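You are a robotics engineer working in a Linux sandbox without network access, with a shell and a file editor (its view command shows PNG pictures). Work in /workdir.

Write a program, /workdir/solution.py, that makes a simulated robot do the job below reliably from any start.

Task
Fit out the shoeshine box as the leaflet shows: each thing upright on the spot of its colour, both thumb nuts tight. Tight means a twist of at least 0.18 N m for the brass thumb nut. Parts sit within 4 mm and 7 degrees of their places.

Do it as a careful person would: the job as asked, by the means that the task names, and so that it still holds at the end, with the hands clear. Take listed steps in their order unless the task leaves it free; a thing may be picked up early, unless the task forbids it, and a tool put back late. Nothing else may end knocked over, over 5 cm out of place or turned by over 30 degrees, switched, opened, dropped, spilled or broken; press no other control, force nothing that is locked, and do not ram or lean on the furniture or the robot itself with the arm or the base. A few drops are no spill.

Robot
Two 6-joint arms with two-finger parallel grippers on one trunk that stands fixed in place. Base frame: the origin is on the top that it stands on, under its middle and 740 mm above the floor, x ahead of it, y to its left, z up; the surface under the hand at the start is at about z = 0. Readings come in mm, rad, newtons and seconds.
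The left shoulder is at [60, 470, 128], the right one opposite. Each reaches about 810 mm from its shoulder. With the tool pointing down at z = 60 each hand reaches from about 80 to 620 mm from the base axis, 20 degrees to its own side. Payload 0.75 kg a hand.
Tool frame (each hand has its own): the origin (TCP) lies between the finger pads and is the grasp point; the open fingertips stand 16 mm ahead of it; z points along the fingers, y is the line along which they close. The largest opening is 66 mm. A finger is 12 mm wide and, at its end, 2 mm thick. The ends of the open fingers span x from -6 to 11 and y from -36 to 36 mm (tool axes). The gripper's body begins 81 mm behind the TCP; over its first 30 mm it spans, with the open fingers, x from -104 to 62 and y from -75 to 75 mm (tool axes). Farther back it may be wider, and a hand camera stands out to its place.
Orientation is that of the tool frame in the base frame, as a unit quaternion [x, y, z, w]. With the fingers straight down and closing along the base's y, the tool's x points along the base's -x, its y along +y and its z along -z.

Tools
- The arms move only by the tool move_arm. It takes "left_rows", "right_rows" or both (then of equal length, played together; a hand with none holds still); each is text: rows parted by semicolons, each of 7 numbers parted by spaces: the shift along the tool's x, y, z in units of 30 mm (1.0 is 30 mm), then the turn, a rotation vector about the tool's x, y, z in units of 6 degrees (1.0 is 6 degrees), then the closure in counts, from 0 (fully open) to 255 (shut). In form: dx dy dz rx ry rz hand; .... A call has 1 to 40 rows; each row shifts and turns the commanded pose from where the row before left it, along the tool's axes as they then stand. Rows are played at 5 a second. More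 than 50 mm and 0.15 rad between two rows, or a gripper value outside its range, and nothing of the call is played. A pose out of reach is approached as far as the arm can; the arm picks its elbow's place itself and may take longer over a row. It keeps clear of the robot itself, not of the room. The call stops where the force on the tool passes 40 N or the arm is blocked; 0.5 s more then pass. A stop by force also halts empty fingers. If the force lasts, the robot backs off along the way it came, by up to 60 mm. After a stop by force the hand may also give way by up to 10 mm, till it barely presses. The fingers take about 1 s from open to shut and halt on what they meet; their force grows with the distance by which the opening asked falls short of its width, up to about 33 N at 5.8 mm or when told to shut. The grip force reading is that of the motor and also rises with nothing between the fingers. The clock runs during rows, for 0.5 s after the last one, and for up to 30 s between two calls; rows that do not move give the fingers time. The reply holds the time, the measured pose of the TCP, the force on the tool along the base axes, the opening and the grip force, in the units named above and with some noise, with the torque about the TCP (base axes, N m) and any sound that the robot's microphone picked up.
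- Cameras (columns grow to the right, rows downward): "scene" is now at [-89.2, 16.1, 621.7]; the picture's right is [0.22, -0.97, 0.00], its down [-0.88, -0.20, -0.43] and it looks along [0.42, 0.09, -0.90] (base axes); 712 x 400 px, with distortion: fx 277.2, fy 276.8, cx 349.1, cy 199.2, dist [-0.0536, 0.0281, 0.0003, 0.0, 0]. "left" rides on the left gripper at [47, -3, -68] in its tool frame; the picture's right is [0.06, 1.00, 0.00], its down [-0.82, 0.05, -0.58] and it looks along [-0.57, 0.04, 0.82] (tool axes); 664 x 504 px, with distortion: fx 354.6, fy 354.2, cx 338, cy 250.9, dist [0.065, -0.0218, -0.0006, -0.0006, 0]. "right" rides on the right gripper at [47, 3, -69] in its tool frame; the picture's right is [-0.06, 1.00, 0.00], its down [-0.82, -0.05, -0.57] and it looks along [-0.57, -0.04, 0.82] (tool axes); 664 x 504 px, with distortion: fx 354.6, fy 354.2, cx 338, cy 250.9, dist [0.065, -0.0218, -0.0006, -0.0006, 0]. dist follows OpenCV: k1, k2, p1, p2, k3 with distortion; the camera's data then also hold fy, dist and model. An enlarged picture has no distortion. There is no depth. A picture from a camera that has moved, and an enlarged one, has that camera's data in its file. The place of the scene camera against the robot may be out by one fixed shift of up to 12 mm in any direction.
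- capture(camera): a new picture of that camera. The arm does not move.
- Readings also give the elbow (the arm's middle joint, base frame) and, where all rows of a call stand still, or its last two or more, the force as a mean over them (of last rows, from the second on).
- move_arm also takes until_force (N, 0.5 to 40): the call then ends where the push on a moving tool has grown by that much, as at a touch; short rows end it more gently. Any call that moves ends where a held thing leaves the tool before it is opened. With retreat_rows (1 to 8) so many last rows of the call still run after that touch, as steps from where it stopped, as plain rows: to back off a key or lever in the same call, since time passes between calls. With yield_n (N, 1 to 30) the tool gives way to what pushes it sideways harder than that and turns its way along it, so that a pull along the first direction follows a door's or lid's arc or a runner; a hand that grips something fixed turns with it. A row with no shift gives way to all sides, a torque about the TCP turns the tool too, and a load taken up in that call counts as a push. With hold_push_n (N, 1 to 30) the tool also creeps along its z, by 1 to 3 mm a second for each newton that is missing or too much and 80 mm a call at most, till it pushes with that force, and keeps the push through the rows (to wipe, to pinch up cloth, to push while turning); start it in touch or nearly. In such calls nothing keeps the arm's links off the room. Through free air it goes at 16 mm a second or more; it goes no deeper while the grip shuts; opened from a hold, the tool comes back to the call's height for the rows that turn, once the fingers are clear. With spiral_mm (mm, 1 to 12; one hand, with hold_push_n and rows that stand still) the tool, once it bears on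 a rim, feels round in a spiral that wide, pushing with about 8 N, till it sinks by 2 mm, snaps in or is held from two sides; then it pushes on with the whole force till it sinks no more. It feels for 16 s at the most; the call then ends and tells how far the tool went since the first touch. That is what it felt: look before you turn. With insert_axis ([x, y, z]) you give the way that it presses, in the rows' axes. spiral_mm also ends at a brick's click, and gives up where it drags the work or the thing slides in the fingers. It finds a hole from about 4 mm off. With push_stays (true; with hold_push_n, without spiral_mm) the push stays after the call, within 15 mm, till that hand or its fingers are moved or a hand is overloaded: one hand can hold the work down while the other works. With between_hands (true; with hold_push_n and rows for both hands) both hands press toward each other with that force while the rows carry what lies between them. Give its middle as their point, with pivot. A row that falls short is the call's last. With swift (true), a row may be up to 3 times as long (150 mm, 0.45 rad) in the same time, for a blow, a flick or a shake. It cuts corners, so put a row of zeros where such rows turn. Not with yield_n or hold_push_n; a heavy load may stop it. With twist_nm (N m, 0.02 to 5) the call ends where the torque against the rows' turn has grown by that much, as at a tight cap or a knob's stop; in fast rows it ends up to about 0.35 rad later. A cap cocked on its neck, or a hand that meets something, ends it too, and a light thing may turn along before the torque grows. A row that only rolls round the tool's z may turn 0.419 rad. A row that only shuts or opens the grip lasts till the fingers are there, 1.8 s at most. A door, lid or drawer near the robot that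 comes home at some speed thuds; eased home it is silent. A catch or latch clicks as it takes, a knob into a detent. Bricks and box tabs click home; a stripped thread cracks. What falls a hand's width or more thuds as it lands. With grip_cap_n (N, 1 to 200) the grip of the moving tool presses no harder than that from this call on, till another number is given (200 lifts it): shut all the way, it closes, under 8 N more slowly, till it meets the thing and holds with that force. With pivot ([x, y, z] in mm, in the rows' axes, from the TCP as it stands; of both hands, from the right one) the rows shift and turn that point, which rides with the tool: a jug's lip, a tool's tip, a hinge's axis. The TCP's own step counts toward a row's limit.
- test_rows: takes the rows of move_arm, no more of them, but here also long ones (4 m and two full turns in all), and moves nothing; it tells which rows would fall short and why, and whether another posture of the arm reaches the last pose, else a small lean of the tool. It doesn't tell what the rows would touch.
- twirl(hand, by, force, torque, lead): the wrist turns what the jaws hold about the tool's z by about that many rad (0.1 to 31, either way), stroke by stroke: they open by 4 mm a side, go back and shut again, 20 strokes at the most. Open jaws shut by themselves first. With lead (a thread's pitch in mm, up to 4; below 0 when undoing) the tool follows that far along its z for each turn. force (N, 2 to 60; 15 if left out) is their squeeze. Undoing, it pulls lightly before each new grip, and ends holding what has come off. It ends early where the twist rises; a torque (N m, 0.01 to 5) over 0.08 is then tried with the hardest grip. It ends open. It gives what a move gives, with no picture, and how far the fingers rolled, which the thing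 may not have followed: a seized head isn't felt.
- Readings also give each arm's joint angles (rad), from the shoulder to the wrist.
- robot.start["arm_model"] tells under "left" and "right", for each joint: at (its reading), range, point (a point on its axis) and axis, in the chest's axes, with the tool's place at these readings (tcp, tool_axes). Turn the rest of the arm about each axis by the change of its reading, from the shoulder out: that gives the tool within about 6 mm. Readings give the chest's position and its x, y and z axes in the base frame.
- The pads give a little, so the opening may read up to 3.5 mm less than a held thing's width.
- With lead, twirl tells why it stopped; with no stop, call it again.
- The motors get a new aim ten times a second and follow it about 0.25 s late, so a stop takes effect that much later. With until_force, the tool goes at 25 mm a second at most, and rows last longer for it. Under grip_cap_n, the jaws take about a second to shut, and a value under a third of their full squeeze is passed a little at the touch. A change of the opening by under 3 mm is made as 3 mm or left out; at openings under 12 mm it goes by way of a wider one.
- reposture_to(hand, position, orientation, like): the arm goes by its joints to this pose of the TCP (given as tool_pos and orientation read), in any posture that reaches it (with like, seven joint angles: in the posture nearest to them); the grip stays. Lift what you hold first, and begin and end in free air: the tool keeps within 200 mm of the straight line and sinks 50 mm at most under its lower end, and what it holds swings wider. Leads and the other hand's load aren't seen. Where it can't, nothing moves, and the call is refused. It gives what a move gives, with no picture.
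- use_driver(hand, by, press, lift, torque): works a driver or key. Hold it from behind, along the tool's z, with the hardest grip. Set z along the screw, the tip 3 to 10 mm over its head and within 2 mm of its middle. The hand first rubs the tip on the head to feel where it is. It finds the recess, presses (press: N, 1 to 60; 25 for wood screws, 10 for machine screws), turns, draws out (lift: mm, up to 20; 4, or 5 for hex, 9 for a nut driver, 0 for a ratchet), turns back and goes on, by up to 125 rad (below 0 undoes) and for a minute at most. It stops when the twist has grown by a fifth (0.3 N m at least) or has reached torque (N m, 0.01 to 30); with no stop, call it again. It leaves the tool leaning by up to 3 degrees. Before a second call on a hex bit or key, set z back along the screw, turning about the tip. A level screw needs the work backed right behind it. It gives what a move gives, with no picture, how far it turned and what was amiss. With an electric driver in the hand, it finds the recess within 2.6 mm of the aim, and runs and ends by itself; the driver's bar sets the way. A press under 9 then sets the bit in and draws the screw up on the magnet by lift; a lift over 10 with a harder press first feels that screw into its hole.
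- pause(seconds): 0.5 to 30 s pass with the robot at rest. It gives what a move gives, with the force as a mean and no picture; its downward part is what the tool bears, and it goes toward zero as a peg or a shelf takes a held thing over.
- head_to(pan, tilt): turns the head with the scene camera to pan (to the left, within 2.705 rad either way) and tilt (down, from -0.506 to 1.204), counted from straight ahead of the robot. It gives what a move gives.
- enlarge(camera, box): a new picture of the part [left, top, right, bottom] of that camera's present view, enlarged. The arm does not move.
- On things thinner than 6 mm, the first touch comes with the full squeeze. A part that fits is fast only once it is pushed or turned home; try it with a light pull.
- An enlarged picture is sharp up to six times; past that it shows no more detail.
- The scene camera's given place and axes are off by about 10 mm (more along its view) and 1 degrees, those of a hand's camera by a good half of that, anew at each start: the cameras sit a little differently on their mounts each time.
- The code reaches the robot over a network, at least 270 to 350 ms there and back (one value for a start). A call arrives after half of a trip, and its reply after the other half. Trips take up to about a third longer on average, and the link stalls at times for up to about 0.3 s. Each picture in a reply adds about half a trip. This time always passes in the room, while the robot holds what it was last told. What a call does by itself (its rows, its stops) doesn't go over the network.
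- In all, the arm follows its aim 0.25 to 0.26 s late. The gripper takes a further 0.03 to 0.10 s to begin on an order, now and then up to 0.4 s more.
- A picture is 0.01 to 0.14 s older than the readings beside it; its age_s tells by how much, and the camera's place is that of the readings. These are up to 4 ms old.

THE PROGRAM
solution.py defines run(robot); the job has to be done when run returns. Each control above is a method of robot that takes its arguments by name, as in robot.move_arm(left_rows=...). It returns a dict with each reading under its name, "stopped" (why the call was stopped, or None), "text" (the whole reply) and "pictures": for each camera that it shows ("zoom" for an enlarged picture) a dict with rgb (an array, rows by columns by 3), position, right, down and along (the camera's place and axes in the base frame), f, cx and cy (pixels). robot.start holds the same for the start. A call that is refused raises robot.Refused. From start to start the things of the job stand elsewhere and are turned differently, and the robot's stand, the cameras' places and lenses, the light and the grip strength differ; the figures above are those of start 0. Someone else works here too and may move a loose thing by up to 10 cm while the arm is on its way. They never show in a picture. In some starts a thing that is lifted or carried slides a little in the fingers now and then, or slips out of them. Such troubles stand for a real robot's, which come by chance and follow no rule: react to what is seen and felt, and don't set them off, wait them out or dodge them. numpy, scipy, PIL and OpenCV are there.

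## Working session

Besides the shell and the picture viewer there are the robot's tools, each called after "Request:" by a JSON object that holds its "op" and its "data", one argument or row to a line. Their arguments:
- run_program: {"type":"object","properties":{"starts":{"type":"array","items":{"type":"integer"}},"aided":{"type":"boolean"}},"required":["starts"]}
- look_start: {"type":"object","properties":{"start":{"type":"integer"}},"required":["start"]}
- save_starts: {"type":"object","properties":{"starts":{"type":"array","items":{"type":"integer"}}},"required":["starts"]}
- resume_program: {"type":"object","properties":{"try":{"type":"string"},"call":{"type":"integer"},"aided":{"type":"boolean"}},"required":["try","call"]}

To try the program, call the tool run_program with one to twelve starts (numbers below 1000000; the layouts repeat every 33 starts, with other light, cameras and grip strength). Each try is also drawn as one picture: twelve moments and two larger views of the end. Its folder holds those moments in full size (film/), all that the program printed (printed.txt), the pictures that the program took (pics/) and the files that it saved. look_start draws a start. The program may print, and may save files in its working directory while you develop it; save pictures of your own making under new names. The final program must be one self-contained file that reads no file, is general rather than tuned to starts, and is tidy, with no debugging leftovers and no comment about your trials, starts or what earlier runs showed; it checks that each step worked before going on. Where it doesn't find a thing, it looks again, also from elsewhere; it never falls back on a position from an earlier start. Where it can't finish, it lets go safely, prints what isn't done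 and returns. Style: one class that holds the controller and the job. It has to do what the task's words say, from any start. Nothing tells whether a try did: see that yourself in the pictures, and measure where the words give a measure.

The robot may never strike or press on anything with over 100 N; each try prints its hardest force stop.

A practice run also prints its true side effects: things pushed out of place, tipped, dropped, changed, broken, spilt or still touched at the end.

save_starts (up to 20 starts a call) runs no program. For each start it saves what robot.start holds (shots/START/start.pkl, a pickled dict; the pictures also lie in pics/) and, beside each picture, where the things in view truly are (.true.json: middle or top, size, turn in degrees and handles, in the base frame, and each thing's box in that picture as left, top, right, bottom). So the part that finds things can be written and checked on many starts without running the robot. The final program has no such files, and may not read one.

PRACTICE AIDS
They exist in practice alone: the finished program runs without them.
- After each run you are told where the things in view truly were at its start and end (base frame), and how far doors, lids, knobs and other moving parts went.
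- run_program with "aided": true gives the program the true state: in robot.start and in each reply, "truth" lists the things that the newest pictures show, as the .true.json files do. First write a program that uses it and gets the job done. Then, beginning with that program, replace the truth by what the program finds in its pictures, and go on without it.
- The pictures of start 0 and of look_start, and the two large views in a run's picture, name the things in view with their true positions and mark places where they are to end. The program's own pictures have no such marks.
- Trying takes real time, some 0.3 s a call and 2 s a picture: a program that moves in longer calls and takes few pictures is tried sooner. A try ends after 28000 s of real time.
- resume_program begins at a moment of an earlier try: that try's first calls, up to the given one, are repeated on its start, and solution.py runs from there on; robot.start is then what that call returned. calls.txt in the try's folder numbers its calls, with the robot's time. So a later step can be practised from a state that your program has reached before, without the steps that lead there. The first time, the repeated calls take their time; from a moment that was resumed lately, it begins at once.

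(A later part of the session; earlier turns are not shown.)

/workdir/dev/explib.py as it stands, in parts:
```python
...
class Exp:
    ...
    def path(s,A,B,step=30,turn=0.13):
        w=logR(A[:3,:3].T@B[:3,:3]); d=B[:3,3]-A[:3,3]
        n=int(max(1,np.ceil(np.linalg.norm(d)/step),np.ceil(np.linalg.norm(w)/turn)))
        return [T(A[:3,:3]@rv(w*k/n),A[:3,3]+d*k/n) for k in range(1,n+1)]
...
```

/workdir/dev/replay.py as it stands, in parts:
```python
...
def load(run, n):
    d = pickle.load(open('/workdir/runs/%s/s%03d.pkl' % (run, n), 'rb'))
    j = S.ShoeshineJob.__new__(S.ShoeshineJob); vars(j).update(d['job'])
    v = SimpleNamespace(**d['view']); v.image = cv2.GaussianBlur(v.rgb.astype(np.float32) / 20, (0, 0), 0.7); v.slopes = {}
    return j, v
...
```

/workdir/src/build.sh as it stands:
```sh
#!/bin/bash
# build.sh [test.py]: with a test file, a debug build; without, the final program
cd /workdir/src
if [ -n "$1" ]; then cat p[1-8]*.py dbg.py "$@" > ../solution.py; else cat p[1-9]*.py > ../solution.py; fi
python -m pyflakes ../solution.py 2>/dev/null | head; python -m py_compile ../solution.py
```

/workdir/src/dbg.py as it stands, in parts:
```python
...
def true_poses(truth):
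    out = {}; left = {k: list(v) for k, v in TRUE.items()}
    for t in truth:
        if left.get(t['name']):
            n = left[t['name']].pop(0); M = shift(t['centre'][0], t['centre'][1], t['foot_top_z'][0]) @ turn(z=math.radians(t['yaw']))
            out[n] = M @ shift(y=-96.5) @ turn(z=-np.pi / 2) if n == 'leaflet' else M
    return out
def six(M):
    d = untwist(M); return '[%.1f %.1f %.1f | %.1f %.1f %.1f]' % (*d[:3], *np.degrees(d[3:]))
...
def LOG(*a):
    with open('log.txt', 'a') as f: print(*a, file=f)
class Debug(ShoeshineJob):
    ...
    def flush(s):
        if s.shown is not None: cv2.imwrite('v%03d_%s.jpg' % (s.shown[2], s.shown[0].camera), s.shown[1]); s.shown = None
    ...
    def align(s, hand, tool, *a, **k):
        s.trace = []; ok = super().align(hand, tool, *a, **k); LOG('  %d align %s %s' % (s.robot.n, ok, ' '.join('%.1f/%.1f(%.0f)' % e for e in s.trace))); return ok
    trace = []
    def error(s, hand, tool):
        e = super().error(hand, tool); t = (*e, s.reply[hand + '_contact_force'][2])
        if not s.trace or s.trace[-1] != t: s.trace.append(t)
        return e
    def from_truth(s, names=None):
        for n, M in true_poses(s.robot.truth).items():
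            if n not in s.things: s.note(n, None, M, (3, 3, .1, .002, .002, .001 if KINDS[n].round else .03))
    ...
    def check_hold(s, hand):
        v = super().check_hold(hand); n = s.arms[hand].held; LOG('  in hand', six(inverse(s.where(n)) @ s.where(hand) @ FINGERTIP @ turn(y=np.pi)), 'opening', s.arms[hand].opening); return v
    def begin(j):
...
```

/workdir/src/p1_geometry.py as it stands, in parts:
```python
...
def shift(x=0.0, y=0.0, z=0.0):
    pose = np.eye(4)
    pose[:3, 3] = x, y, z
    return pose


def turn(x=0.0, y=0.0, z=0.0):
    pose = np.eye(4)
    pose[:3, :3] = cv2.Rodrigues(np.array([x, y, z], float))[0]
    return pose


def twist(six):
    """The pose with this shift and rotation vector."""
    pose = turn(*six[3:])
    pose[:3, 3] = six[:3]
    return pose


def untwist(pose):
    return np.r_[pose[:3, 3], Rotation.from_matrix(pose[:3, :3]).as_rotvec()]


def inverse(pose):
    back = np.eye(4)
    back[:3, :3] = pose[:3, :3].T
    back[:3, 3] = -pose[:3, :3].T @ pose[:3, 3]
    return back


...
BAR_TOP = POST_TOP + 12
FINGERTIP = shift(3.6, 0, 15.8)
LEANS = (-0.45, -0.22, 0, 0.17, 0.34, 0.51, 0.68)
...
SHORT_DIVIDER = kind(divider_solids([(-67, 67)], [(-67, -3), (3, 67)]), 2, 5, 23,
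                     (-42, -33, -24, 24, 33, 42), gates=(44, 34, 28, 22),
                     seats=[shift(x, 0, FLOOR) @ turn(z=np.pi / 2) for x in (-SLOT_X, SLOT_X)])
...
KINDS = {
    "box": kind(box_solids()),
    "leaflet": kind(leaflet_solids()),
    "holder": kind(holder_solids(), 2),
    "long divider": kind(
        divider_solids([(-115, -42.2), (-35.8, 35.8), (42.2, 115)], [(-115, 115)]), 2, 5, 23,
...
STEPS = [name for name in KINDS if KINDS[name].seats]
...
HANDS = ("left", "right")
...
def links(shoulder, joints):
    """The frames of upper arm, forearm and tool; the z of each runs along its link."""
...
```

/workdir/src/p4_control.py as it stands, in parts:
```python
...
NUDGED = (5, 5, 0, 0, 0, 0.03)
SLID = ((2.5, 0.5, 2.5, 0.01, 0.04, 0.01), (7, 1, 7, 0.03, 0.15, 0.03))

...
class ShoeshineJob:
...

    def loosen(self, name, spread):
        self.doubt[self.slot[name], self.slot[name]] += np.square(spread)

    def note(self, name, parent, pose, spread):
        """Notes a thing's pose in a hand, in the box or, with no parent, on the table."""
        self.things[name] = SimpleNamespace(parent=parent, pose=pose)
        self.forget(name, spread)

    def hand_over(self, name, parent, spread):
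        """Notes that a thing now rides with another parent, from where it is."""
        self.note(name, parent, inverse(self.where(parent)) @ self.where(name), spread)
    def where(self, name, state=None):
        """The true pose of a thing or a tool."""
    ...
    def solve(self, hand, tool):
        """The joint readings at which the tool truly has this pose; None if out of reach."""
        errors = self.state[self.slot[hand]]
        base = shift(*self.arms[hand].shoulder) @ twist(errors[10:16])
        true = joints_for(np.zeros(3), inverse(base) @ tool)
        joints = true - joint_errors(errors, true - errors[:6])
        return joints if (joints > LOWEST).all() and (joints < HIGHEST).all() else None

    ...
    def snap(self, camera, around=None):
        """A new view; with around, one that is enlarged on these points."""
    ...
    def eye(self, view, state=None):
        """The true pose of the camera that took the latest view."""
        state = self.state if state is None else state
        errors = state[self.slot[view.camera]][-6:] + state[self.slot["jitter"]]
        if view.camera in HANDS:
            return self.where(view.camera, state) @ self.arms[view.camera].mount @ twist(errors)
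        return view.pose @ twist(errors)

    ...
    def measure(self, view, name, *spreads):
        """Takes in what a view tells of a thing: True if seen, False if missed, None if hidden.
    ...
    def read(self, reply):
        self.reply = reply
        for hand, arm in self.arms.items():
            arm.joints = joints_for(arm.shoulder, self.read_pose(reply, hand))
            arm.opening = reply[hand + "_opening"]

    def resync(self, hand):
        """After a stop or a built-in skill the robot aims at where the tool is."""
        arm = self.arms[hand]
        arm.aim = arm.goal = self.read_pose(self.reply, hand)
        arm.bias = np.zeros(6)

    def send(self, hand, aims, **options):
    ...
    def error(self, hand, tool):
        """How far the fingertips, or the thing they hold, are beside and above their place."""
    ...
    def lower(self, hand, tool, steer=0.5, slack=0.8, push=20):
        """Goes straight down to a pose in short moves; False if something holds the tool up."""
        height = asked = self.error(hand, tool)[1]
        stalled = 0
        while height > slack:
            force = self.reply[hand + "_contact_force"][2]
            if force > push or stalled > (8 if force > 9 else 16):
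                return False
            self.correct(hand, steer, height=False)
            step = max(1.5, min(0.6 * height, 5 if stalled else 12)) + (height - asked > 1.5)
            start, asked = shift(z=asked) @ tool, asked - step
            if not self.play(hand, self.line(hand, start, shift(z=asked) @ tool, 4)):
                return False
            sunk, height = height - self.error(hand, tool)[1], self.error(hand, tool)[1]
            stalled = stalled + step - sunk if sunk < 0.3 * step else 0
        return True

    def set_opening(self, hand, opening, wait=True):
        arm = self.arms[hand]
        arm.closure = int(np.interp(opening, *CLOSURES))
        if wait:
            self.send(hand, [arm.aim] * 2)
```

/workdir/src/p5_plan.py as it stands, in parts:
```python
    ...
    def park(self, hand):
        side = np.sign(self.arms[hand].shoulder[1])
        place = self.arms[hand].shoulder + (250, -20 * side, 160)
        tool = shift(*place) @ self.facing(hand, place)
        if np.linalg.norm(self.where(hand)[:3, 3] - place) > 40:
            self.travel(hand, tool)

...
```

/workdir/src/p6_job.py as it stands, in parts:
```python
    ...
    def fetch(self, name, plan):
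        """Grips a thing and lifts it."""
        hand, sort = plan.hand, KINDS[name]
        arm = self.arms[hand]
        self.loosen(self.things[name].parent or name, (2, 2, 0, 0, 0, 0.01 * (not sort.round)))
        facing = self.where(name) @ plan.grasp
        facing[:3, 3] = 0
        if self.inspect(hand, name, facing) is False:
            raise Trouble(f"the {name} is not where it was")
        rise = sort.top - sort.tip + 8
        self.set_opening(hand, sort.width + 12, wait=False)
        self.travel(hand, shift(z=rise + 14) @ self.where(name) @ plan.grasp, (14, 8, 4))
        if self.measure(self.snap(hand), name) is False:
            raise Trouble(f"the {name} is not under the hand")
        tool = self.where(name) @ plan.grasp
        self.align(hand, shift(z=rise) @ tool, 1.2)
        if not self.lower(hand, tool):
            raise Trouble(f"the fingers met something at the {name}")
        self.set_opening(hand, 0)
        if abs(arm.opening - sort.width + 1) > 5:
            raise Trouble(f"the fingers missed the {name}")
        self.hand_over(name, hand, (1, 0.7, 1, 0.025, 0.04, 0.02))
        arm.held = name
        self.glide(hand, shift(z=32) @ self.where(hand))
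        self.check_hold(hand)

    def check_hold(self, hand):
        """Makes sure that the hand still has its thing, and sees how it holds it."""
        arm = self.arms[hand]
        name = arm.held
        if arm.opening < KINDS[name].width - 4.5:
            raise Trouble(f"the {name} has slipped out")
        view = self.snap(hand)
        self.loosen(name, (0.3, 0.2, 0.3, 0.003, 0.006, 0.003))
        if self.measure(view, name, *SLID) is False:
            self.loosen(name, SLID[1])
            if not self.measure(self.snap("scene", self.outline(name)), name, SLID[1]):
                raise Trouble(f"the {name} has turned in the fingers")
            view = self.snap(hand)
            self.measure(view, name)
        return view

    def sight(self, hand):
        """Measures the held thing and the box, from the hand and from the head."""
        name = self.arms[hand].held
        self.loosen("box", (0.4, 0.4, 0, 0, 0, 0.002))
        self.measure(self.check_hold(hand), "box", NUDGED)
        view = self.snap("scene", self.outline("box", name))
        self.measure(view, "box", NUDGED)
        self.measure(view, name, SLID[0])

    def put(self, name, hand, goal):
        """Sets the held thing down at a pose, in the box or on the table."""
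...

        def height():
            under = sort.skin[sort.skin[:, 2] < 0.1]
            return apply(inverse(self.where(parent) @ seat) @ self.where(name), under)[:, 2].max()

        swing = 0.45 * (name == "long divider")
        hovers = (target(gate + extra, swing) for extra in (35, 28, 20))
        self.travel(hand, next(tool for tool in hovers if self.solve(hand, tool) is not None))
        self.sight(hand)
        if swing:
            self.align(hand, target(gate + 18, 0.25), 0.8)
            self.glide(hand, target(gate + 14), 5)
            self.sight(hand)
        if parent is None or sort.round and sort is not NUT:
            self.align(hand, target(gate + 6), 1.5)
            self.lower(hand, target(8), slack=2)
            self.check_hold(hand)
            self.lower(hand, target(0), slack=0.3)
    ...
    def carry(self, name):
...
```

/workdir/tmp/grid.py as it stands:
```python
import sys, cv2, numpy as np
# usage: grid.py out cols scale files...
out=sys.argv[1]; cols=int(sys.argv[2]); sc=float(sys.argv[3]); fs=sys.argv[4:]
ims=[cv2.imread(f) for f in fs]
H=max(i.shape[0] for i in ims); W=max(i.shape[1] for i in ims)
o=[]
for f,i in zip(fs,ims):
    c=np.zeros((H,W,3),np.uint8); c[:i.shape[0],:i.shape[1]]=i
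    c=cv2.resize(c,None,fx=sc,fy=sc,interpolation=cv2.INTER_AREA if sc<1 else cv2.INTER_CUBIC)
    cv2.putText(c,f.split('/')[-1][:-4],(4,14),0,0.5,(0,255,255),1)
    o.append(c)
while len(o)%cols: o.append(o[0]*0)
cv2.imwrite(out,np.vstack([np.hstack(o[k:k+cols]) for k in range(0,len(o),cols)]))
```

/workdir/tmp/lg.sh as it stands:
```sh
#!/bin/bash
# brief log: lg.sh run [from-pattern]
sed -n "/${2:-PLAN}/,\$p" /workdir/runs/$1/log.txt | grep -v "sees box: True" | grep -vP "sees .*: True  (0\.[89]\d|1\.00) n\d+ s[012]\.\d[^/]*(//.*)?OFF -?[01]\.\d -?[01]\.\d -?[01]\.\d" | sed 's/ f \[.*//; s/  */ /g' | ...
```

View /workdir/tmp/a.png

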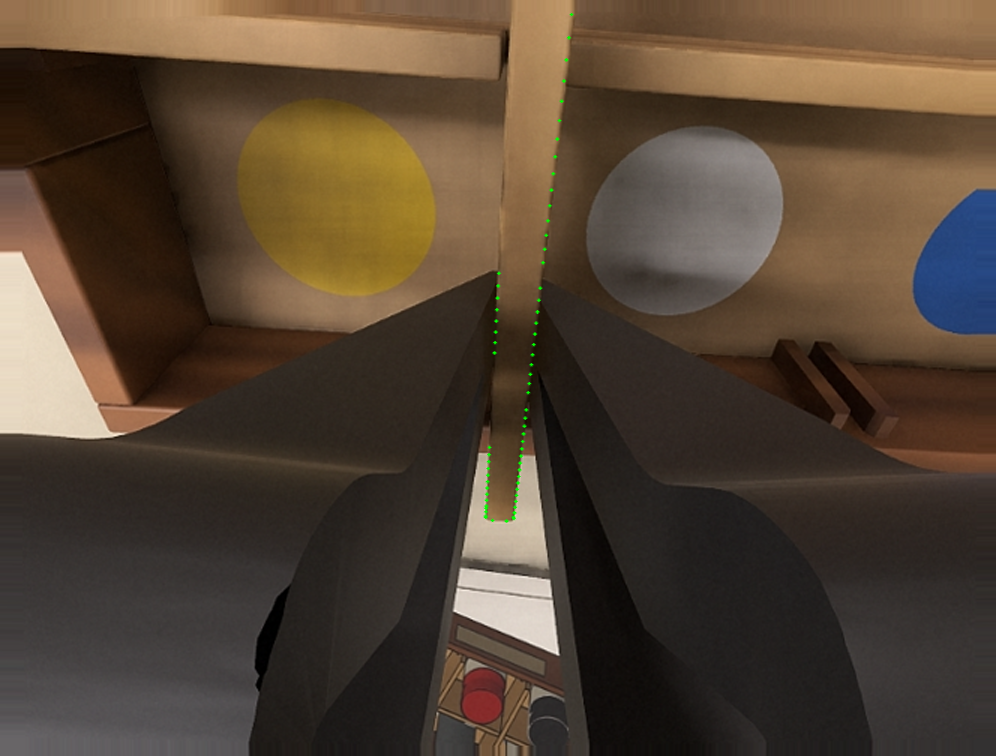

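```bash
cd /workdir/src; python - <<'E'
import re
def sub(f,a,b,c=1):
    s=open(f).read(); assert a in s,(f,a); open(f,'w').write(s.replace(a,b,c))
sub('p1_geometry.py','(-42, -33, -24, 24, 33, 42)','(-42, -33, -24)')
sub('p4_control.py','''    def loosen(self, name, spread):
        self.doubt[self.slot[name], self.slot[name]] += np.square(spread)
''','''    def loosen(self, name, spread):
        """Allows for an unseen shift and turn; for a held thing, along and about the pads."""
        slot = self.slot[name]
        moves = np.eye(len(slot)) * spread
        if name in KINDS and self.things[name].parent in HANDS:
            pads = inverse(self.things[name].pose) @ PADS
            moves = np.array([untwist(pads @ twist(1e-3 * move) @ inverse(pads)) * 1e3
                              for move in moves])
        self.doubt[np.ix_(slot, slot)] += moves.T @ moves
''')
sub('p1_geometry.py','FINGERTIP = shift(3.6, 0, 15.8)','FINGERTIP, PADS = shift(3.6, 0, 15.8), shift(3.6, 0, 8)')
sub('p4_control.py','''        height = asked = self.error(hand, tool)[1]
        stalled = 0
''','''        arm = self.arms[hand]
        height, stalled = self.error(hand, tool)[1], 0
        asked = min(height, height + arm.goal[2, 3] - links(arm.shoulder, arm.joints)[2][2, 3])
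''')
sub('p4_control.py','''SLID = ((2.5, 0.5, 2.5, 0.01, 0.04, 0.01), (7, 1, 7, 0.03, 0.15, 0.03))''','''CREEP = (0.3, 0.2, 0.3, 0.003, 0.02, 0.003)
SLID = ((2.5, 0.5, 2.5, 0.01, 0.08, 0.01), (7, 1, 7, 0.03, 0.2, 0.03))''')
sub('p6_job.py','''        self.loosen(name, (0.3, 0.2, 0.3, 0.003, 0.006, 0.003))
''','''        self.loosen(name, CREEP)
''')
sub('p6_job.py','''        self.measure(view, name, SLID[0])

    def put''','''        if not KINDS[name].round:
            self.measure(view, name, SLID[0])

    def put''')
sub('p6_job.py','''                self.check_hold(hand)
                LOG(''','''                self.sight(hand)
                LOG(''')
sub('dbg.py','''        e = super().error(hand, tool); t = (*e, s.reply[hand + '_contact_force'][2])
''','''        e = super().error(hand, tool); t = (*e, s.reply[hand + '_contact_force'][2])
        if s.verbose and (not s.trace or s.trace[-1] != t):
            W = turn(z=s.arms[hand].joints[0]); now = s.where(hand); d = now @ inverse(tool)
            LOG('      err rad/tan/z %s rot %s' % (W[:3, :3].T @ (now - tool)[:3, 3], np.degrees(W[:3, :3].T @ untwist(d)[3:])))
''')
sub('dbg.py','    trace = []\n','    trace = []; verbose = True\n')
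E
cat > t3.py <<'E'
def run(robot):
    j = Debug(robot); j.begin()
    for n in STEPS:
        for attempt in range(3):
            try:
                j.carry(n); LOG('DONE', n, six(inverse(j.where('box')) @ j.where(n))); break
            except Trouble as t:
                LOG('TROUBLE', j.robot.n, t); print(j.robot.n, t)
                if any(a.held for a in j.arms.values()) or 'divider' in n: j.flush(); return
                for h in HANDS: j.set_opening(h, 66, wait=False); j.park(h)
                v = j.snap('scene')
                for m, M in true_poses(j.robot.truth).items():
                    if m not in j.done and m != 'box' and 'divider' not in m: j.note(m, None, M, (3, 3, .1, .002, .002, .001 if KINDS[m].round else .03))
    j.flush()
E
sed -i 's/grep -v "sees box: True"/grep -v "sees box: True" | grep -v "err rad"/' ../tmp/lg.sh
./build.sh t3.py
```

```text
(no output)
```

Request:
{"op": "run_program", "data": {
  "starts": [0,21,2,3],
  "aided": true
}}

```text
start 0: the program ran to its end; ended at 202 s after 84 calls; force stops 0; side effects: none; picture: runs/020_start0/film.png
truly, at the start (base frame, mm): shoeshine box middle [297.0, 81.0, 74.0], turned -83.0 degrees; long divider middle [266.0, 369.0, 34.0], turned -100.0 degrees; short divider middle [197.0, 380.0, 34.0], turned -100.0 degrees; short divider middle [231.0, 374.0, 34.0], turned -100.0 degrees; blue cleaner bottle middle [386.0, -298.0, 48.0], turned 89.0 degrees; white whitener bottle middle [352.0, -358.0, 48.0], turned -14.0 degrees; yellow dauber brush middle [231.0, -120.0, 39.0], turned 125.0 degrees; black cream jar middle [139.0, -281.0, 28.0], turned -74.0 degrees; red cream jar middle [179.0, -206.0, 28.0], turned 151.0 degrees; green cream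 jar middle [271.0, -255.0, 28.0], turned 126.0 degrees; bridge bar middle [144.0, 42.0, 12.0], turned -90.0 degrees; green footrest middle [433.0, 331.0, 11.0], turned 42.0 degrees; brass thumb nut middle [255.0, -382.0, 8.0], turned -102.0 degrees; brass thumb nut middle [495.0, -344.0, 8.0], turned 14.0 degrees; leaflet middle [573.0, -40.0, 133.0], turned -91.0 degrees; wooden divider holder middle [231.0, 374.0, 13.0], turned -100.0 degrees
truly, at the end (base frame, mm): shoeshine box middle [297.0, 82.0, 74.0], turned -83.0 degrees; long divider middle [297.0, 81.0, 33.0], turned -83.0 degrees; short divider middle [192.0, 382.0, 34.0], turned -99.0 degrees; short divider middle [226.0, 376.0, 34.0], turned -99.0 degrees; blue cleaner bottle middle [386.0, -298.0, 48.0], turned 89.0 degrees; white whitener bottle middle [352.0, -358.0, 48.0], turned -14.0 degrees; yellow dauber brush middle [231.0, -120.0, 39.0], turned 125.0 degrees; black cream jar middle [139.0, -281.0, 28.0], turned -74.0 degrees; red cream jar middle [179.0, -206.0, 28.0], turned 151.0 degrees; green cream jar middle [271.0, -255.0, 28.0], turned 126.0 degrees; bridge bar middle [144.0, 42.0, 12.0], turned -90.0 degrees; green footrest middle [433.0, 331.0, 11.0], turned 42.0 degrees; brass thumb nut middle [255.0, -382.0, 8.0], turned -102.0 degrees; brass thumb nut middle [495.0, -344.0, 8.0], turned 14.0 degrees; wooden divider holder middle [226.0, 376.0, 13.0], turned -99.0 degrees
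84 the fingers met something at the short divider 1

start 21: the program ran to its end; ended at 192 s after 82 calls; force stops 0; side effects: none; picture: runs/020_start21/film.png
truly, at the start (base frame, mm): shoeshine box middle [323.0, 42.0, 74.0], turned -90.0 degrees; long divider middle [252.0, 341.0, 34.0], turned -100.0 degrees; short divider middle [183.0, 352.0, 34.0], turned -100.0 degrees; short divider middle [217.0, 346.0, 34.0], turned -100.0 degrees; blue cleaner bottle middle [481.0, -284.0, 48.0], turned 153.0 degrees; white whitener bottle middle [364.0, -334.0, 48.0], turned 134.0 degrees; yellow dauber brush middle [398.0, -144.0, 39.0], turned -45.0 degrees; black cream jar middle [215.0, -356.0, 28.0], turned 101.0 degrees; red cream jar middle [114.0, -96.0, 28.0], turned -167.0 degrees; green cream jar middle [299.0, -171.0, 28.0], turned -65.0 degrees; bridge bar middle [197.0, -44.0, 12.0], turned -93.0 degrees; green footrest middle [408.0, 255.0, 11.0], turned 177.0 degrees; brass thumb nut middle [194.0, -294.0, 8.0], turned 5.0 degrees; brass thumb nut middle [487.0, -350.0, 8.0], turned 132.0 degrees; leaflet middle [626.0, 36.0, 133.0], turned -88.0 degrees; wooden divider holder middle [217.0, 346.0, 13.0], turned -100.0 degrees
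truly, at the end (base frame, mm): shoeshine box middle [323.0, 42.0, 74.0], turned -90.0 degrees; long divider middle [323.0, 41.0, 33.0], turned -90.0 degrees; short divider middle [179.0, 353.0, 34.0], turned -99.0 degrees; short divider middle [213.0, 348.0, 34.0], turned -99.0 degrees; blue cleaner bottle middle [481.0, -284.0, 48.0], turned 153.0 degrees; white whitener bottle middle [364.0, -334.0, 48.0], turned 134.0 degrees; yellow dauber brush middle [398.0, -144.0, 39.0], turned -45.0 degrees; black cream jar middle [215.0, -356.0, 28.0], turned 101.0 degrees; red cream jar middle [114.0, -96.0, 28.0], turned -167.0 degrees; green cream jar middle [299.0, -171.0, 28.0], turned -65.0 degrees; bridge bar middle [197.0, -44.0, 12.0], turned -93.0 degrees; green footrest middle [408.0, 255.0, 11.0], turned 177.0 degrees; brass thumb nut middle [194.0, -294.0, 8.0], turned 5.0 degrees; brass thumb nut middle [487.0, -350.0, 8.0], turned 132.0 degrees; wooden divider holder middle [213.0, 348.0, 13.0], turned -99.0 degrees
82 the fingers met something at the short divider 1

start 2: the program ran to its end; ended at 1127 s after 498 calls; force stops 0; side effects: none; picture: runs/020_start2/film.png
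truly, at the start (base frame, mm): shoeshine box middle [385.0, 55.0, 74.0], turned -80.0 degrees; long divider middle [314.0, 349.0, 34.0], turned -74.0 degrees; short divider middle [247.0, 330.0, 34.0], turned -74.0 degrees; short divider middle [281.0, 339.0, 34.0], turned -74.0 degrees; blue cleaner bottle middle [122.0, -158.0, 48.0], turned -90.0 degrees; white whitener bottle middle [356.0, -337.0, 48.0], turned 99.0 degrees; yellow dauber brush middle [461.0, -219.0, 39.0], turned 177.0 degrees; black cream jar middle [234.0, -260.0, 28.0], turned -53.0 degrees; red cream jar middle [431.0, -359.0, 28.0], turned 109.0 degrees; green cream jar middle [184.0, -385.0, 28.0], turned -28.0 degrees; bridge bar middle [207.0, 52.0, 12.0], turned -77.0 degrees; green footrest middle [439.0, 355.0, 11.0], turned -118.0 degrees; brass thumb nut middle [112.0, -77.0, 8.0], turned -154.0 degrees; brass thumb nut middle [251.0, -153.0, 8.0], turned -119.0 degrees; leaflet middle [636.0, -8.0, 133.0], turned -90.0 degrees; wooden divider holder middle [281.0, 339.0, 13.0], turned -74.0 degrees
truly, at the end (base frame, mm): shoeshine box middle [383.0, 51.0, 74.0], turned -81.0 degrees; long divider middle [383.0, 51.0, 33.0], turned -81.0 degrees; short divider middle [389.0, 12.0, 33.0], turned 9.0 degrees; short divider middle [378.0, 89.0, 33.0], turned 9.0 degrees; blue cleaner bottle middle [405.0, 135.0, 59.0], turned 68.0 degrees; white whitener bottle middle [418.0, 55.0, 59.0], turned 128.0 degrees; yellow dauber brush middle [429.0, -21.0, 50.0], turned -10.0 degrees; black cream jar middle [234.0, -260.0, 28.0], turned -53.0 degrees; red cream jar middle [348.0, 45.0, 39.0], turned 148.0 degrees; green cream jar middle [359.0, -32.0, 39.0], turned -83.0 degrees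; bridge bar middle [383.0, 50.0, 134.0], turned -81.0 degrees; green footrest middle [383.0, 49.0, 145.0], turned -81.0 degrees; brass thumb nut middle [248.0, 181.0, 8.0], turned 165.0 degrees; brass thumb nut middle [402.0, -181.0, 14.0], turned 108.0 degrees; leaflet middle [636.0, -8.0, 133.0], turned -90.0 degrees; wooden divider holder middle [270.0, 339.0, 13.0], turned -74.0 degrees
349 the black jar is not under the hand
355 the black jar is not under the hand
361 the black jar is not under the hand

start 3: the program ran to its end; ended at 235 s after 114 calls; force stops 0; side effects: shine long is still touched; picture: runs/020_start3/film.png
truly, at the start (base frame, mm): shoeshine box middle [331.0, 68.0, 74.0], turned -88.0 degrees; long divider middle [288.0, 337.0, 34.0], turned -99.0 degrees; short divider middle [219.0, 348.0, 34.0], turned -99.0 degrees; short divider middle [254.0, 342.0, 34.0], turned -99.0 degrees; blue cleaner bottle middle [423.0, -376.0, 48.0], turned 73.0 degrees; white whitener bottle middle [303.0, -281.0, 48.0], turned -113.0 degrees; yellow dauber brush middle [465.0, 13.0, 39.0], turned 104.0 degrees; black cream jar middle [388.0, -122.0, 28.0], turned -6.0 degrees; red cream jar middle [407.0, -213.0, 28.0], turned 94.0 degrees; green cream jar middle [78.0, -162.0, 28.0], turned 141.0 degrees; bridge bar middle [105.0, 245.0, 12.0], turned 106.0 degrees; green footrest middle [382.0, 349.0, 11.0], turned 98.0 degrees; brass thumb nut middle [469.0, -114.0, 8.0], turned 164.0 degrees; brass thumb nut middle [510.0, -211.0, 8.0], turned -108.0 degrees; wooden divider holder middle [254.0, 342.0, 13.0], turned -99.0 degrees; leaflet middle [619.0, 91.0, 133.0], turned -91.0 degrees
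truly, at the end (base frame, mm): shoeshine box middle [330.0, 70.0, 74.0], turned -88.0 degrees; long divider middle [330.0, 70.0, 66.0], turned -88.0 degrees; short divider middle [216.0, 349.0, 34.0], turned -99.0 degrees; short divider middle [251.0, 343.0, 34.0], turned -99.0 degrees; blue cleaner bottle middle [423.0, -376.0, 48.0], turned 73.0 degrees; white whitener bottle middle [303.0, -281.0, 48.0], turned -113.0 degrees; yellow dauber brush middle [465.0, 13.0, 39.0], turned 104.0 degrees; black cream jar middle [388.0, -122.0, 28.0], turned -6.0 degrees; red cream jar middle [407.0, -213.0, 28.0], turned 94.0 degrees; green cream jar middle [78.0, -162.0, 28.0], turned 141.0 degrees; bridge bar middle [105.0, 245.0, 12.0], turned 106.0 degrees; green footrest middle [382.0, 349.0, 11.0], turned 98.0 degrees; brass thumb nut middle [469.0, -114.0, 8.0], turned 164.0 degrees; brass thumb nut middle [510.0, -211.0, 8.0], turned -108.0 degrees; leaflet middle [619.0, 91.0, 133.0], turned -91.0 degrees; wooden divider holder middle [250.0, 343.0, 13.0], turned -99.0 degrees
114 the long divider does not go in
```

```bash
cd /workdir; ls runs | tail -5; for r in runs/020*; do echo $r; grep -E "PLAN|DONE|TROUBLE|STOP|twirl|gate" $r/log.txt | cut -c1-150; done | head -150
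```

```text
019_start21
020_start0
020_start2
020_start21
020_start3
runs/020_start0
== 28 PLAN long divider left cost 0.3 direct True grasp [-11.4 -0.0 38.8 | 0.0 180.0 0.0]
  gate 30 height 26.7
DONE long divider [0.8 0.3 11.0 | 0.3 -0.1 -0.1]
== 70 PLAN short divider 1 left cost 0.7 direct True grasp [-32.1 0.0 40.0 | -0.0 170.3 -0.0]
TROUBLE 84 the fingers met something at the short divider 1
runs/020_start2
== 28 PLAN long divider left cost 0.6 direct True grasp [-11.4 0.0 38.8 | 0.0 180.0 -0.0]
  gate 30 height 25.4
DONE long divider [0.9 0.4 11.2 | 0.1 -0.2 -0.0]
== 65 PLAN short divider 1 left cost 0.8 direct True grasp [-32.1 0.0 40.0 | 0.0 170.3 -0.0]
  gate 44 height 42.5
  gate 44 height 41.8
  gate 44 height 40.4
  gate 34 height 27.9
  gate 28 height 20.4
  gate 22 height 17.1
DONE short divider 1 [39.8 0.3 12.1 | 0.1 -0.8 90.2]
== 139 PLAN short divider 2 left cost 0.6 direct True grasp [-32.1 0.0 40.0 | 0.0 170.3 -0.0]
  gate 44 height 38.4
  gate 34 height 29.5
  gate 28 height 23.8
  gate 22 height 17.0
DONE short divider 2 [-38.6 1.5 12.3 | -0.1 -0.7 90.1]
== 182 PLAN brush right cost 1.8 direct True grasp [-1.8 -6.7 67.7 | -136.2 -104.5 -15.0]
DONE brush [78.7 36.1 11.5 | 0.3 -0.0 74.8]
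== 214 PLAN white bottle right cost 1.4 direct True grasp [-1.2 4.4 72.0 | 94.3 122.9 -24.6]
DONE white bottle [0.9 36.3 11.6 | 0.1 0.8 -150.0]
== 250 PLAN blue bottle left cost 1.7 direct True grasp [-4.6 -0.0 72.0 | -0.0 150.8 -0.0]
DONE blue bottle [-79.1 34.6 11.5 | 0.7 0.3 150.0]
== 283 PLAN green jar right cost 0.8 direct True grasp [0.4 0.8 58.0 | -85.7 148.4 7.3]
DONE green jar [79.4 -35.1 11.7 | 1.2 0.7 -0.0]
== 314 PLAN red jar right cost 0.6 direct True grasp [0.0 1.9 58.8 | 116.7 116.7 -20.0]
DONE red jar [1.2 -35.4 12.0 | -0.4 1.0 -135.0]
== 345 PLAN black jar right cost 2.2 direct True grasp [-6.2 3.6 58.7 | 36.7 137.0 -13.0]
TROUBLE 349 the black jar is not under the hand
== 351 PLAN black jar right cost 2.2 direct True grasp [-6.2 3.6 58.7 | 36.7 137.0 -13.0]
TROUBLE 355 the black jar is not under the hand
== 357 PLAN black jar right cost 2.2 direct True grasp [-6.2 3.6 58.7 | 36.7 137.0 -13.0]
TROUBLE 361 the black jar is not under the hand
== 363 PLAN bar left cost 0.2 direct True grasp [-14.1 -0.0 20.0 | 0.0 170.3 0.0]
  gate 25 height 21.1
DONE bar [0.2 -0.3 122.3 | -1.1 0.1 0.0]
== 395 PLAN nut 1 left cost 0.9 direct True grasp [-3.1 1.8 20.8 | -173.9 46.6 0.0]
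421 twirl STOP the grip shut on nothing heard: thud / fingers rolled: 2.618 / strokes: 2 / stopped: the grip shut on nothing
422 twirl STOP the jaws are shut, and hold nothing fingers rolled: 0.0 / strokes: 0 / stopped: the jaws are shut, and hold nothing
423 twirl STOP the jaws are shut, and hold nothing fingers rolled: 0.0 / strokes: 0 / stopped: the jaws are shut, and hold nothing
424 twirl STOP the jaws are shut, and hold nothing fingers rolled: 0.0 / strokes: 0 / stopped: the jaws are shut, and hold nothing
425 twirl STOP the jaws are shut, and hold nothing fingers rolled: 0.0 / strokes: 0 / stopped: the jaws are shut, and hold nothing
DONE nut 1 [-127.1 -2.5 146.4 | -0.2 0.7 -173.9]
== 429 PLAN nut 2 right cost 2.2 direct True grasp [-3.6 0.0 20.8 | -180.0 0.0 0.0]
452 twirl STOP the grip shut on nothing fingers rolled: 4.014 / strokes: 2 / stopped: the grip shut on nothing
453 twirl STOP the grip shut on nothing fingers rolled: 0.663 / strokes: 1 / stopped: the grip shut on nothing
454 twirl STOP the jaws are shut, and hold nothing fingers rolled: 0.0 / strokes: 0 / stopped: the jaws are shut, and hold nothing
455 twirl STOP the jaws are shut, and hold nothing fingers rolled: 0.0 / strokes: 0 / stopped: the jaws are shut, and hold nothing
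456 twirl STOP the jaws are shut, and hold nothing fingers rolled: 0.0 / strokes: 0 / stopped: the jaws are shut, and hold nothing
DONE nut 2 [121.4 -8.0 144.5 | -2.7 2.3 -157.8]
== 460 PLAN footrest left cost 1.0 direct True grasp [-21.0 0.0 19.7 | 178.9 -0.0 19.8]
  gate 11 height 5.9
DONE footrest [1.6 -0.5 135.2 | 0.1 0.1 0.1]
runs/020_start21
== 32 PLAN long divider left cost 0.3 direct True grasp [-11.4 0.0 38.8 | 0.0 180.0 -0.0]
  gate 30 height 24.9
DONE long divider [1.1 0.3 11.2 | 0.2 -0.1 -0.1]
== 71 PLAN short divider 1 left cost 0.7 direct True grasp [-41.1 0.0 40.0 | 0.0 170.3 -0.0]
TROUBLE 82 the fingers met something at the short divider 1
runs/020_start3
== 28 PLAN long divider left cost 0.3 direct True grasp [-11.4 -0.0 38.8 | 0.0 180.0 0.0]
  gate 30 height 27.6
  gate 30 height 30.7
  gate 30 height 31.1
  gate 30 height 29.0
  gate 30 height 28.7
TROUBLE 114 the long divider does not go in
```

```bash
cd /workdir; tmp/lg.sh 020_start0 "PLAN short" | tail -8; tmp/lg.sh 020_start21 "PLAN short" | tail -5; echo; tmp/lg.sh 020_start3 | tail -42; echo; sed -n '/PLAN nut 1/,$p' runs/020_start2/log.txt | grep -v "err rad" | grep -v "sees box: True" | cut -c1-200 | head -40
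```

```text
== 70 PLAN short divider 1 left cost 0.7 direct True grasp [-32.1 0.0 40.0 | -0.0 170.3 -0.0]
 73 left sees short divider 1: True 1.00 n70 s3.0 [-0.7 -5.5 0.5 | -0.1 -0.0 -0.1] OFF -2.8 -1.5 0.1 yaw -0.3
 75 left sees short divider 1: True 1.00 n58 s1.3 OFF -2.9 -1.5 0.1 yaw -0.3
 77 align True 1.6/1.7(3) 0.7/-0.3(2)
 84 lower False 0.7/28.7(2) 0.3/16.9(2) 0.6/6.5(2) 0.6/5.5(3) 0.5/5.3(2) 0.5/5.1(2) 0.5/5.1(3) 0.7/4.9(2)
TROUBLE 84 the fingers met something at the short divider 1
== 71 PLAN short divider 1 left cost 0.7 direct True grasp [-41.1 0.0 40.0 | 0.0 170.3 -0.0]
 77 align True 1.2/1.6(2)
 82 lower False 1.2/30.6(2) 0.8/18.6(3) 0.2/12.3(3) 0.2/12.2(3) 0.3/12.0(2) 0.3/11.9(2)
TROUBLE 82 the fingers met something at the short divider 1

== 28 PLAN long divider left cost 0.3 direct True grasp [-11.4 -0.0 38.8 | 0.0 180.0 0.0]
 33 align True 0.8/0.7(3)
 38 lower True 0.8/29.7(3) 0.1/16.8(2) 0.3/7.6(3) 0.7/2.9(3) 1.0/1.1(3) 0.6/-0.5(2)
 39 opening 0.0 -> 4.0 force 27.4
 in hand [-14.3 -0.0 22.5 | -0.1 -0.2 -0.1] opening 4.0
 in hand [-14.5 0.1 22.8 | -0.0 -0.1 -0.1] opening 4.0
 47 align True 1.7/1.6(2) 0.9/1.0(2)
 in hand [-14.3 0.1 22.6 | -0.0 -0.1 -0.1] opening 4.0
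 52 align True 1.4/3.2(2) 0.1/0.1(2)
 55 lower True 0.1/11.1(2) 0.9/4.2(6) 1.0/3.1(5) 0.9/1.1(5)
 in hand [-14.5 0.2 22.6 | 0.2 0.9 0.1] opening 4.0
 gate 30 height 27.6
 in hand [-14.6 0.1 22.7 | -0.0 1.1 0.3] opening 4.0
 66 align True 2.1/3.1(2) 0.6/1.3(1) 1.1/-0.4(2) 1.1/1.2(2) 1.0/2.3(3) 0.5/0.4(1)
 68 lower False 0.5/11.4(1) 1.5/9.3(3) 2.2/6.7(12)
 in hand [-14.4 0.2 22.5 | 0.1 0.6 0.2] opening 4.0
 gate 30 height 30.7
 in hand [-14.4 0.2 22.5 | 0.1 0.6 0.1] opening 4.0
 73 scene sees long divider: True 0.99 n230 s3.5 [0.1 0.2 0.3 | 0.2 0.0 -0.0] OFF -0.1 -0.4 0.0 yaw -0.1
 80 align True 1.5/4.4(2) 0.7/1.9(1) 0.7/0.6(2) 1.1/1.1(2) 0.8/1.9(2) 1.1/1.5(2) 0.6/1.7(2)
 83 lower True 0.6/12.7(2) 1.1/7.8(3) 1.6/3.4(5) 2.1/0.8(7)
 84 left sees long divider: True 0.96 n226 s3.0 [0.9 -0.2 0.6 | -0.3 -2.3 0.2] OFF -0.2 0.5 0.2 yaw 0.3
 in hand [-14.5 0.2 22.3 | 0.2 3.0 -0.0] opening 4.0
 gate 30 height 31.1
 in hand [-14.5 0.2 22.5 | 0.1 3.3 0.1] opening 4.0
 94 align True 4.6/12.8(2) 0.8/3.2(3) 0.8/1.7(3) 1.4/0.4(3) 0.8/-0.7(3) 0.3/-1.0(3)
 97 lower True 0.3/10.0(3) 1.3/4.8(5) 1.2/2.0(5) 1.2/0.3(5)
 in hand [-14.6 0.2 22.3 | 0.3 5.2 0.1] opening 4.0
 gate 30 height 29.0
 in hand [-14.7 0.2 22.5 | 0.2 5.5 0.2] opening 4.0
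 106 align True 2.1/7.2(3) 0.6/2.0(3) 0.9/0.8(3) 0.3/0.4(2)
 109 lower True 0.3/11.4(2) 1.2/4.7(5) 1.0/2.4(4) 0.6/1.1(6)
 in hand [-14.7 0.1 22.4 | 0.1 7.1 0.2] opening 4.0
 gate 30 height 28.7
 in hand [-14.8 0.1 22.6 | 0.0 7.4 0.2] opening 4.0
TROUBLE 114 the long divider does not go in

== 395 PLAN nut 1 left cost 0.9 direct True grasp [-3.1 1.8 20.8 | -173.9 46.6 0.0]
   397 left sees nut 1: True  0.97 n58 s2.6 [1.5 -0.2 0.8 | 0.0 -0.0 -0.0]  OFF -1.3 -0.4 0.1
   399 left sees nut 1: True  0.86 n75 s3.2 [0.1 0.1 0.8 | 0.0 -0.1 0.0]  OFF -1.4 -0.4 0.2
  402 align True 1.9/2.0(3) 1.6/-0.6(3) 1.1/-2.7(2)
  405 lower True 1.1/16.4(2) 0.8/7.1(2) 1.9/3.3(2) 2.0/0.6(3) f [-0.3, -1.8, 2.8]
  406 opening 0.0 -> 26.9 force 29.1
   408 left sees nut 1: True  0.91 n96 s0.3   OFF -0.6 -0.8 0.7
  in hand [1.3 -1.3 3.6 | 0.6 0.1 149.7] opening 26.9
   410 left sees nut 1: True  0.90 n97 s0.2  // 0.90 n97 s0.1 [-0.0 0.0 0.0 | 0.1 0.1 0.0] // 0.90 n97 s0.1 [-0.0 0.0 0.0 | 0.1 0.1 0.0]  OFF -2.4 1.3 1.9
  in hand [1.3 -1.3 3.6 | 0.4 0.2 149.7] opening 26.9
  419 align True 0.3/3.4(2) 1.1/3.2(1) 1.0/4.3(2) 1.0/3.0(2) 1.1/0.4(2) 0.8/0.5(2) 0.4/-3.0(8) 0.7/-0.2(2)
  420 lower False 0.7/10.8(2) 0.8/7.7(12) f [1.8, -2.0, 11.7]
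421 twirl STOP the grip shut on nothing heard: thud / fingers rolled: 2.618 / strokes: 2 / stopped: the grip shut on nothing
422 twirl STOP the jaws are shut, and hold nothing fingers rolled: 0.0 / strokes: 0 / stopped: the jaws are shut, and hold nothing
423 twirl STOP the jaws are shut, and hold nothing fingers rolled: 0.0 / strokes: 0 / stopped: the jaws are shut, and hold nothing
424 twirl STOP the jaws are shut, and hold nothing fingers rolled: 0.0 / strokes: 0 / stopped: the jaws are shut, and hold nothing
425 twirl STOP the jaws are shut, and hold nothing fingers rolled: 0.0 / strokes: 0 / stopped: the jaws are shut, and hold nothing
  426 opening 37.5 -> 38.0 force 0.2
   429 left sees nut 1: False  0.34 n54 s3.2 [2.1 4.1 -0.7 | -0.8 0.1 0.0]  OFF 109.8 -1.1 146.2
DONE nut 1 [-127.1 -2.5 146.4 | -0.2 0.7 -173.9]
== 429 PLAN nut 2 right cost 2.2 direct True grasp [-3.6 0.0 20.8 | -180.0 0.0 0.0]
   432 right sees nut 2: True  0.90 n56 s2.2 [0.7 -0.4 0.6 | -0.0 0.1 0.0]  OFF -0.7 -0.7 0.1
   434 right sees nut 2: True  0.90 n76 s3.8 [0.3 -0.1 1.2 | -0.0 0.2 0.0]  OFF -1.1 -1.2 0.2
  436 align True 5.4/2.2(3) 0.8/0.1(3)
  440 lower True 0.8/19.1(3) 0.3/8.7(2) 0.4/3.2(3) 0.5/1.4(3) 0.7/-0.6(3) f [0.3, -0.1, 2.9]
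  441 opening 0.0 -> 29.0 force 29.5
   443 right sees nut 2: True  0.77 n99 s0.7  // 0.78 n100 s0.4 [0.4 0.0 -0.4 | -0.5 -0.8 0.0] // 0.78 n99 s0.3 [0.4 0.0 -0.4 | -0.7 -0.8 0.0]  OFF -0.9 -1.6 0.3
  in hand [0.5 0.4 4.3 | -1.1 0.9 -179.8] opening 29.0
   445 right sees nut 2: True  0.72 n92 s0.3  // 0.71 n94 s0.2 [0.1 0.1 0.1 | 0.2 -0.2 0.0] // 0.69 n93 s0.2 [0.0 0.1 0.0 | 0.4 -0.1 -0.0]  OFF -0.9 0.1 1.3
  in hand [0.5 0.4 4.3 | -1.0 0.7 -179.8] opening 29.0
  449 align True 1.0/-8.2(5) 1.3/-2.2(4) 0.4/1.6(2)
  451 lower False 0.4/12.6(2) 0.2/8.9(8) 0.3/8.9(12) f [4.7, 5.9, 11.9]
452 twirl STOP the grip shut on nothing fingers rolled: 4.014 / strokes: 2 / stopped: the grip shut on nothing
453 twirl STOP the grip shut on nothing fingers rolled: 0.663 / strokes: 1 / stopped: the grip shut on nothing
454 twirl STOP the jaws are shut, and hold nothing fingers rolled: 0.0 / strokes: 0 / stopped: the jaws are shut, and hold nothing
455 twirl STOP the jaws are shut, and hold nothing fingers rolled: 0.0 / strokes: 0 / stopped: the jaws are shut, and hold nothing
456 twirl STOP the jaws are shut, and hold nothing fingers rolled: 0.0 / strokes: 0 / stopped: the jaws are shut, and hold nothing
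  457 opening 37.5 -> 38.0 force 0.0
   460 right sees nut 2: False  0.23 n57 s3.1 [-3.5 -2.6 1.5 | 0.4 -0.8 0.0]  OFF -5.3 115.1 138.5
DONE nut 2 [121.4 -8.0 144.5 | -2.7 2.3 -157.8]
```

```bash
cd /workdir; grep -h -B9 "align False" runs/020_start*/log.txt | grep -E "err rad|align" | cut -c1-150 | head -50; grep -c "align True" runs/020_start*/log.txt; grep -c "align False" runs/020_start*/log.txt
```

```text
      err rad/tan/z [-0.09  1.2   0.16] rot [ 0.34 -0.19  0.44]
      err rad/tan/z [-1.36 -0.15 -1.05] rot [-0.37 -0.   -0.06]
      err rad/tan/z [-0.68  0.37  1.06] rot [ 0.11 -0.14  0.18]
      err rad/tan/z [ 0.49 -0.64  6.93] rot [ 0.23 -0.51 -0.35]
      err rad/tan/z [-0.24 -0.82  1.12] rot [-0.05 -0.41 -0.08]
      err rad/tan/z [-0.54 -0.93  4.75] rot [ 0.17 -0.27 -0.05]
      err rad/tan/z [-0.02  1.59  4.12] rot [-0.18 -0.43 -0.  ]
      err rad/tan/z [ 0.35 -0.26  2.92] rot [ 0.06 -0.5   0.19]
  485 align False 2.1/0.2(1) 1.5/-1.0(2) 0.9/1.1(1) 1.3/7.1(1) 1.0/1.3(2) 1.1/4.8(2) 1.6/4.3(2) 0.7/3.1(2)
runs/020_start0/log.txt:4
runs/020_start2/log.txt:26
runs/020_start21/log.txt:4
runs/020_start3/log.txt:7
runs/020_start0/log.txt:0
runs/020_start2/log.txt:1
runs/020_start21/log.txt:0
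runs/020_start3/log.txt:0
```

```bash
cd /workdir; tail -3 runs/020_start21/calls.txt | cut -c1-600; cat > tmp/r1.py <<'E'
import sys; sys.path.insert(0,'/workdir/dev')
from replay import *
import glob
for run in ('020_start0','020_start21'):
    n=int(sorted(glob.glob('/workdir/runs/%s/s*.pkl'%run))[-1][-7:-4])
    j,v=load(run,n)
    print(run,n,j.arms['left'].joints, j.where('left')[:3,3], j.arms['left'].shoulder)
    t=j.where('left')
    for dz in (20,30,40): print('  ',dz, j.solve('left',shift(z=-dz)@t))
st=pickle.load(open('/workdir/shots/0/start.pkl','rb'))
print(st['arm_model']['left']['range'])
E
python tmp/r1.py; sed -n '/PLAN black jar/,/TROUBLE/p' runs/020_start2/log.txt | head -5 | cut -c1-200; python tmp/grid.py tmp/g.png 3 0.62 runs/020_start2/v347_right.jpg runs/020_start2/v349_right.jpg runs/020_start2/v445_right.jpg runs/020_start3/v098_left.jpg runs/020_start3/v099_scene.jpg runs/020_start3/v111_scene.jpg
```

```text
80 189.2 s move_arm
81 190.6 s move_arm
82 191.6 s move_arm
020_start0 75 [-0.2  -0.51  2.39 -0.12  1.22  1.58] [195.19 412.12 107.83] [ 60.1 469.9 128. ]
   20 [-0.2  -0.47  2.44 -0.13  1.13  1.59]
   30 [-0.2  -0.45  2.47 -0.13  1.08  1.6 ]
   40 [-0.2  -0.43  2.49 -0.14  1.04  1.61]
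020_start21 76 [-0.28 -0.51  2.41 -0.24  1.21  1.53] [183.75 391.91 101.17] [ 60.  470.  128.1]
   20 [-0.29 -0.47  2.46 -0.24  1.12  1.55]
   30 [-0.29 -0.45  2.49 -0.25  1.08  1.56]
   40 [-0.29 -0.42  2.51 -0.25  1.03  1.57]
[[-3.05433, 3.05433], [-1.81514, 1.22173], [0.0, 0.0], [0.03491, 3.10669], [-3.05433, 3.05433], [-1.8326, 2.19911], [-3.05433, 3.05433]]
== 345 PLAN black jar right cost 2.2 direct True grasp [-6.2 3.6 58.7 | 36.7 137.0 -13.0]
   347 right sees black jar: True  0.84 n88 s1.5 [1.9 -1.9 0.4 | -0.1 -0.1 -0.0]  OFF -0.8 -1.8 -0.2
   349 right sees black jar: False  0.60 n70 s7.3 [-1.3 1.2 -0.6 | -0.0 -0.1 -0.0]  OFF -0.8 -1.8 -0.2
TROUBLE 349 the black jar is not under the hand
== 351 PLAN black jar right cost 2.2 direct True grasp [-6.2 3.6 58.7 | 36.7 137.0 -13.0]
```

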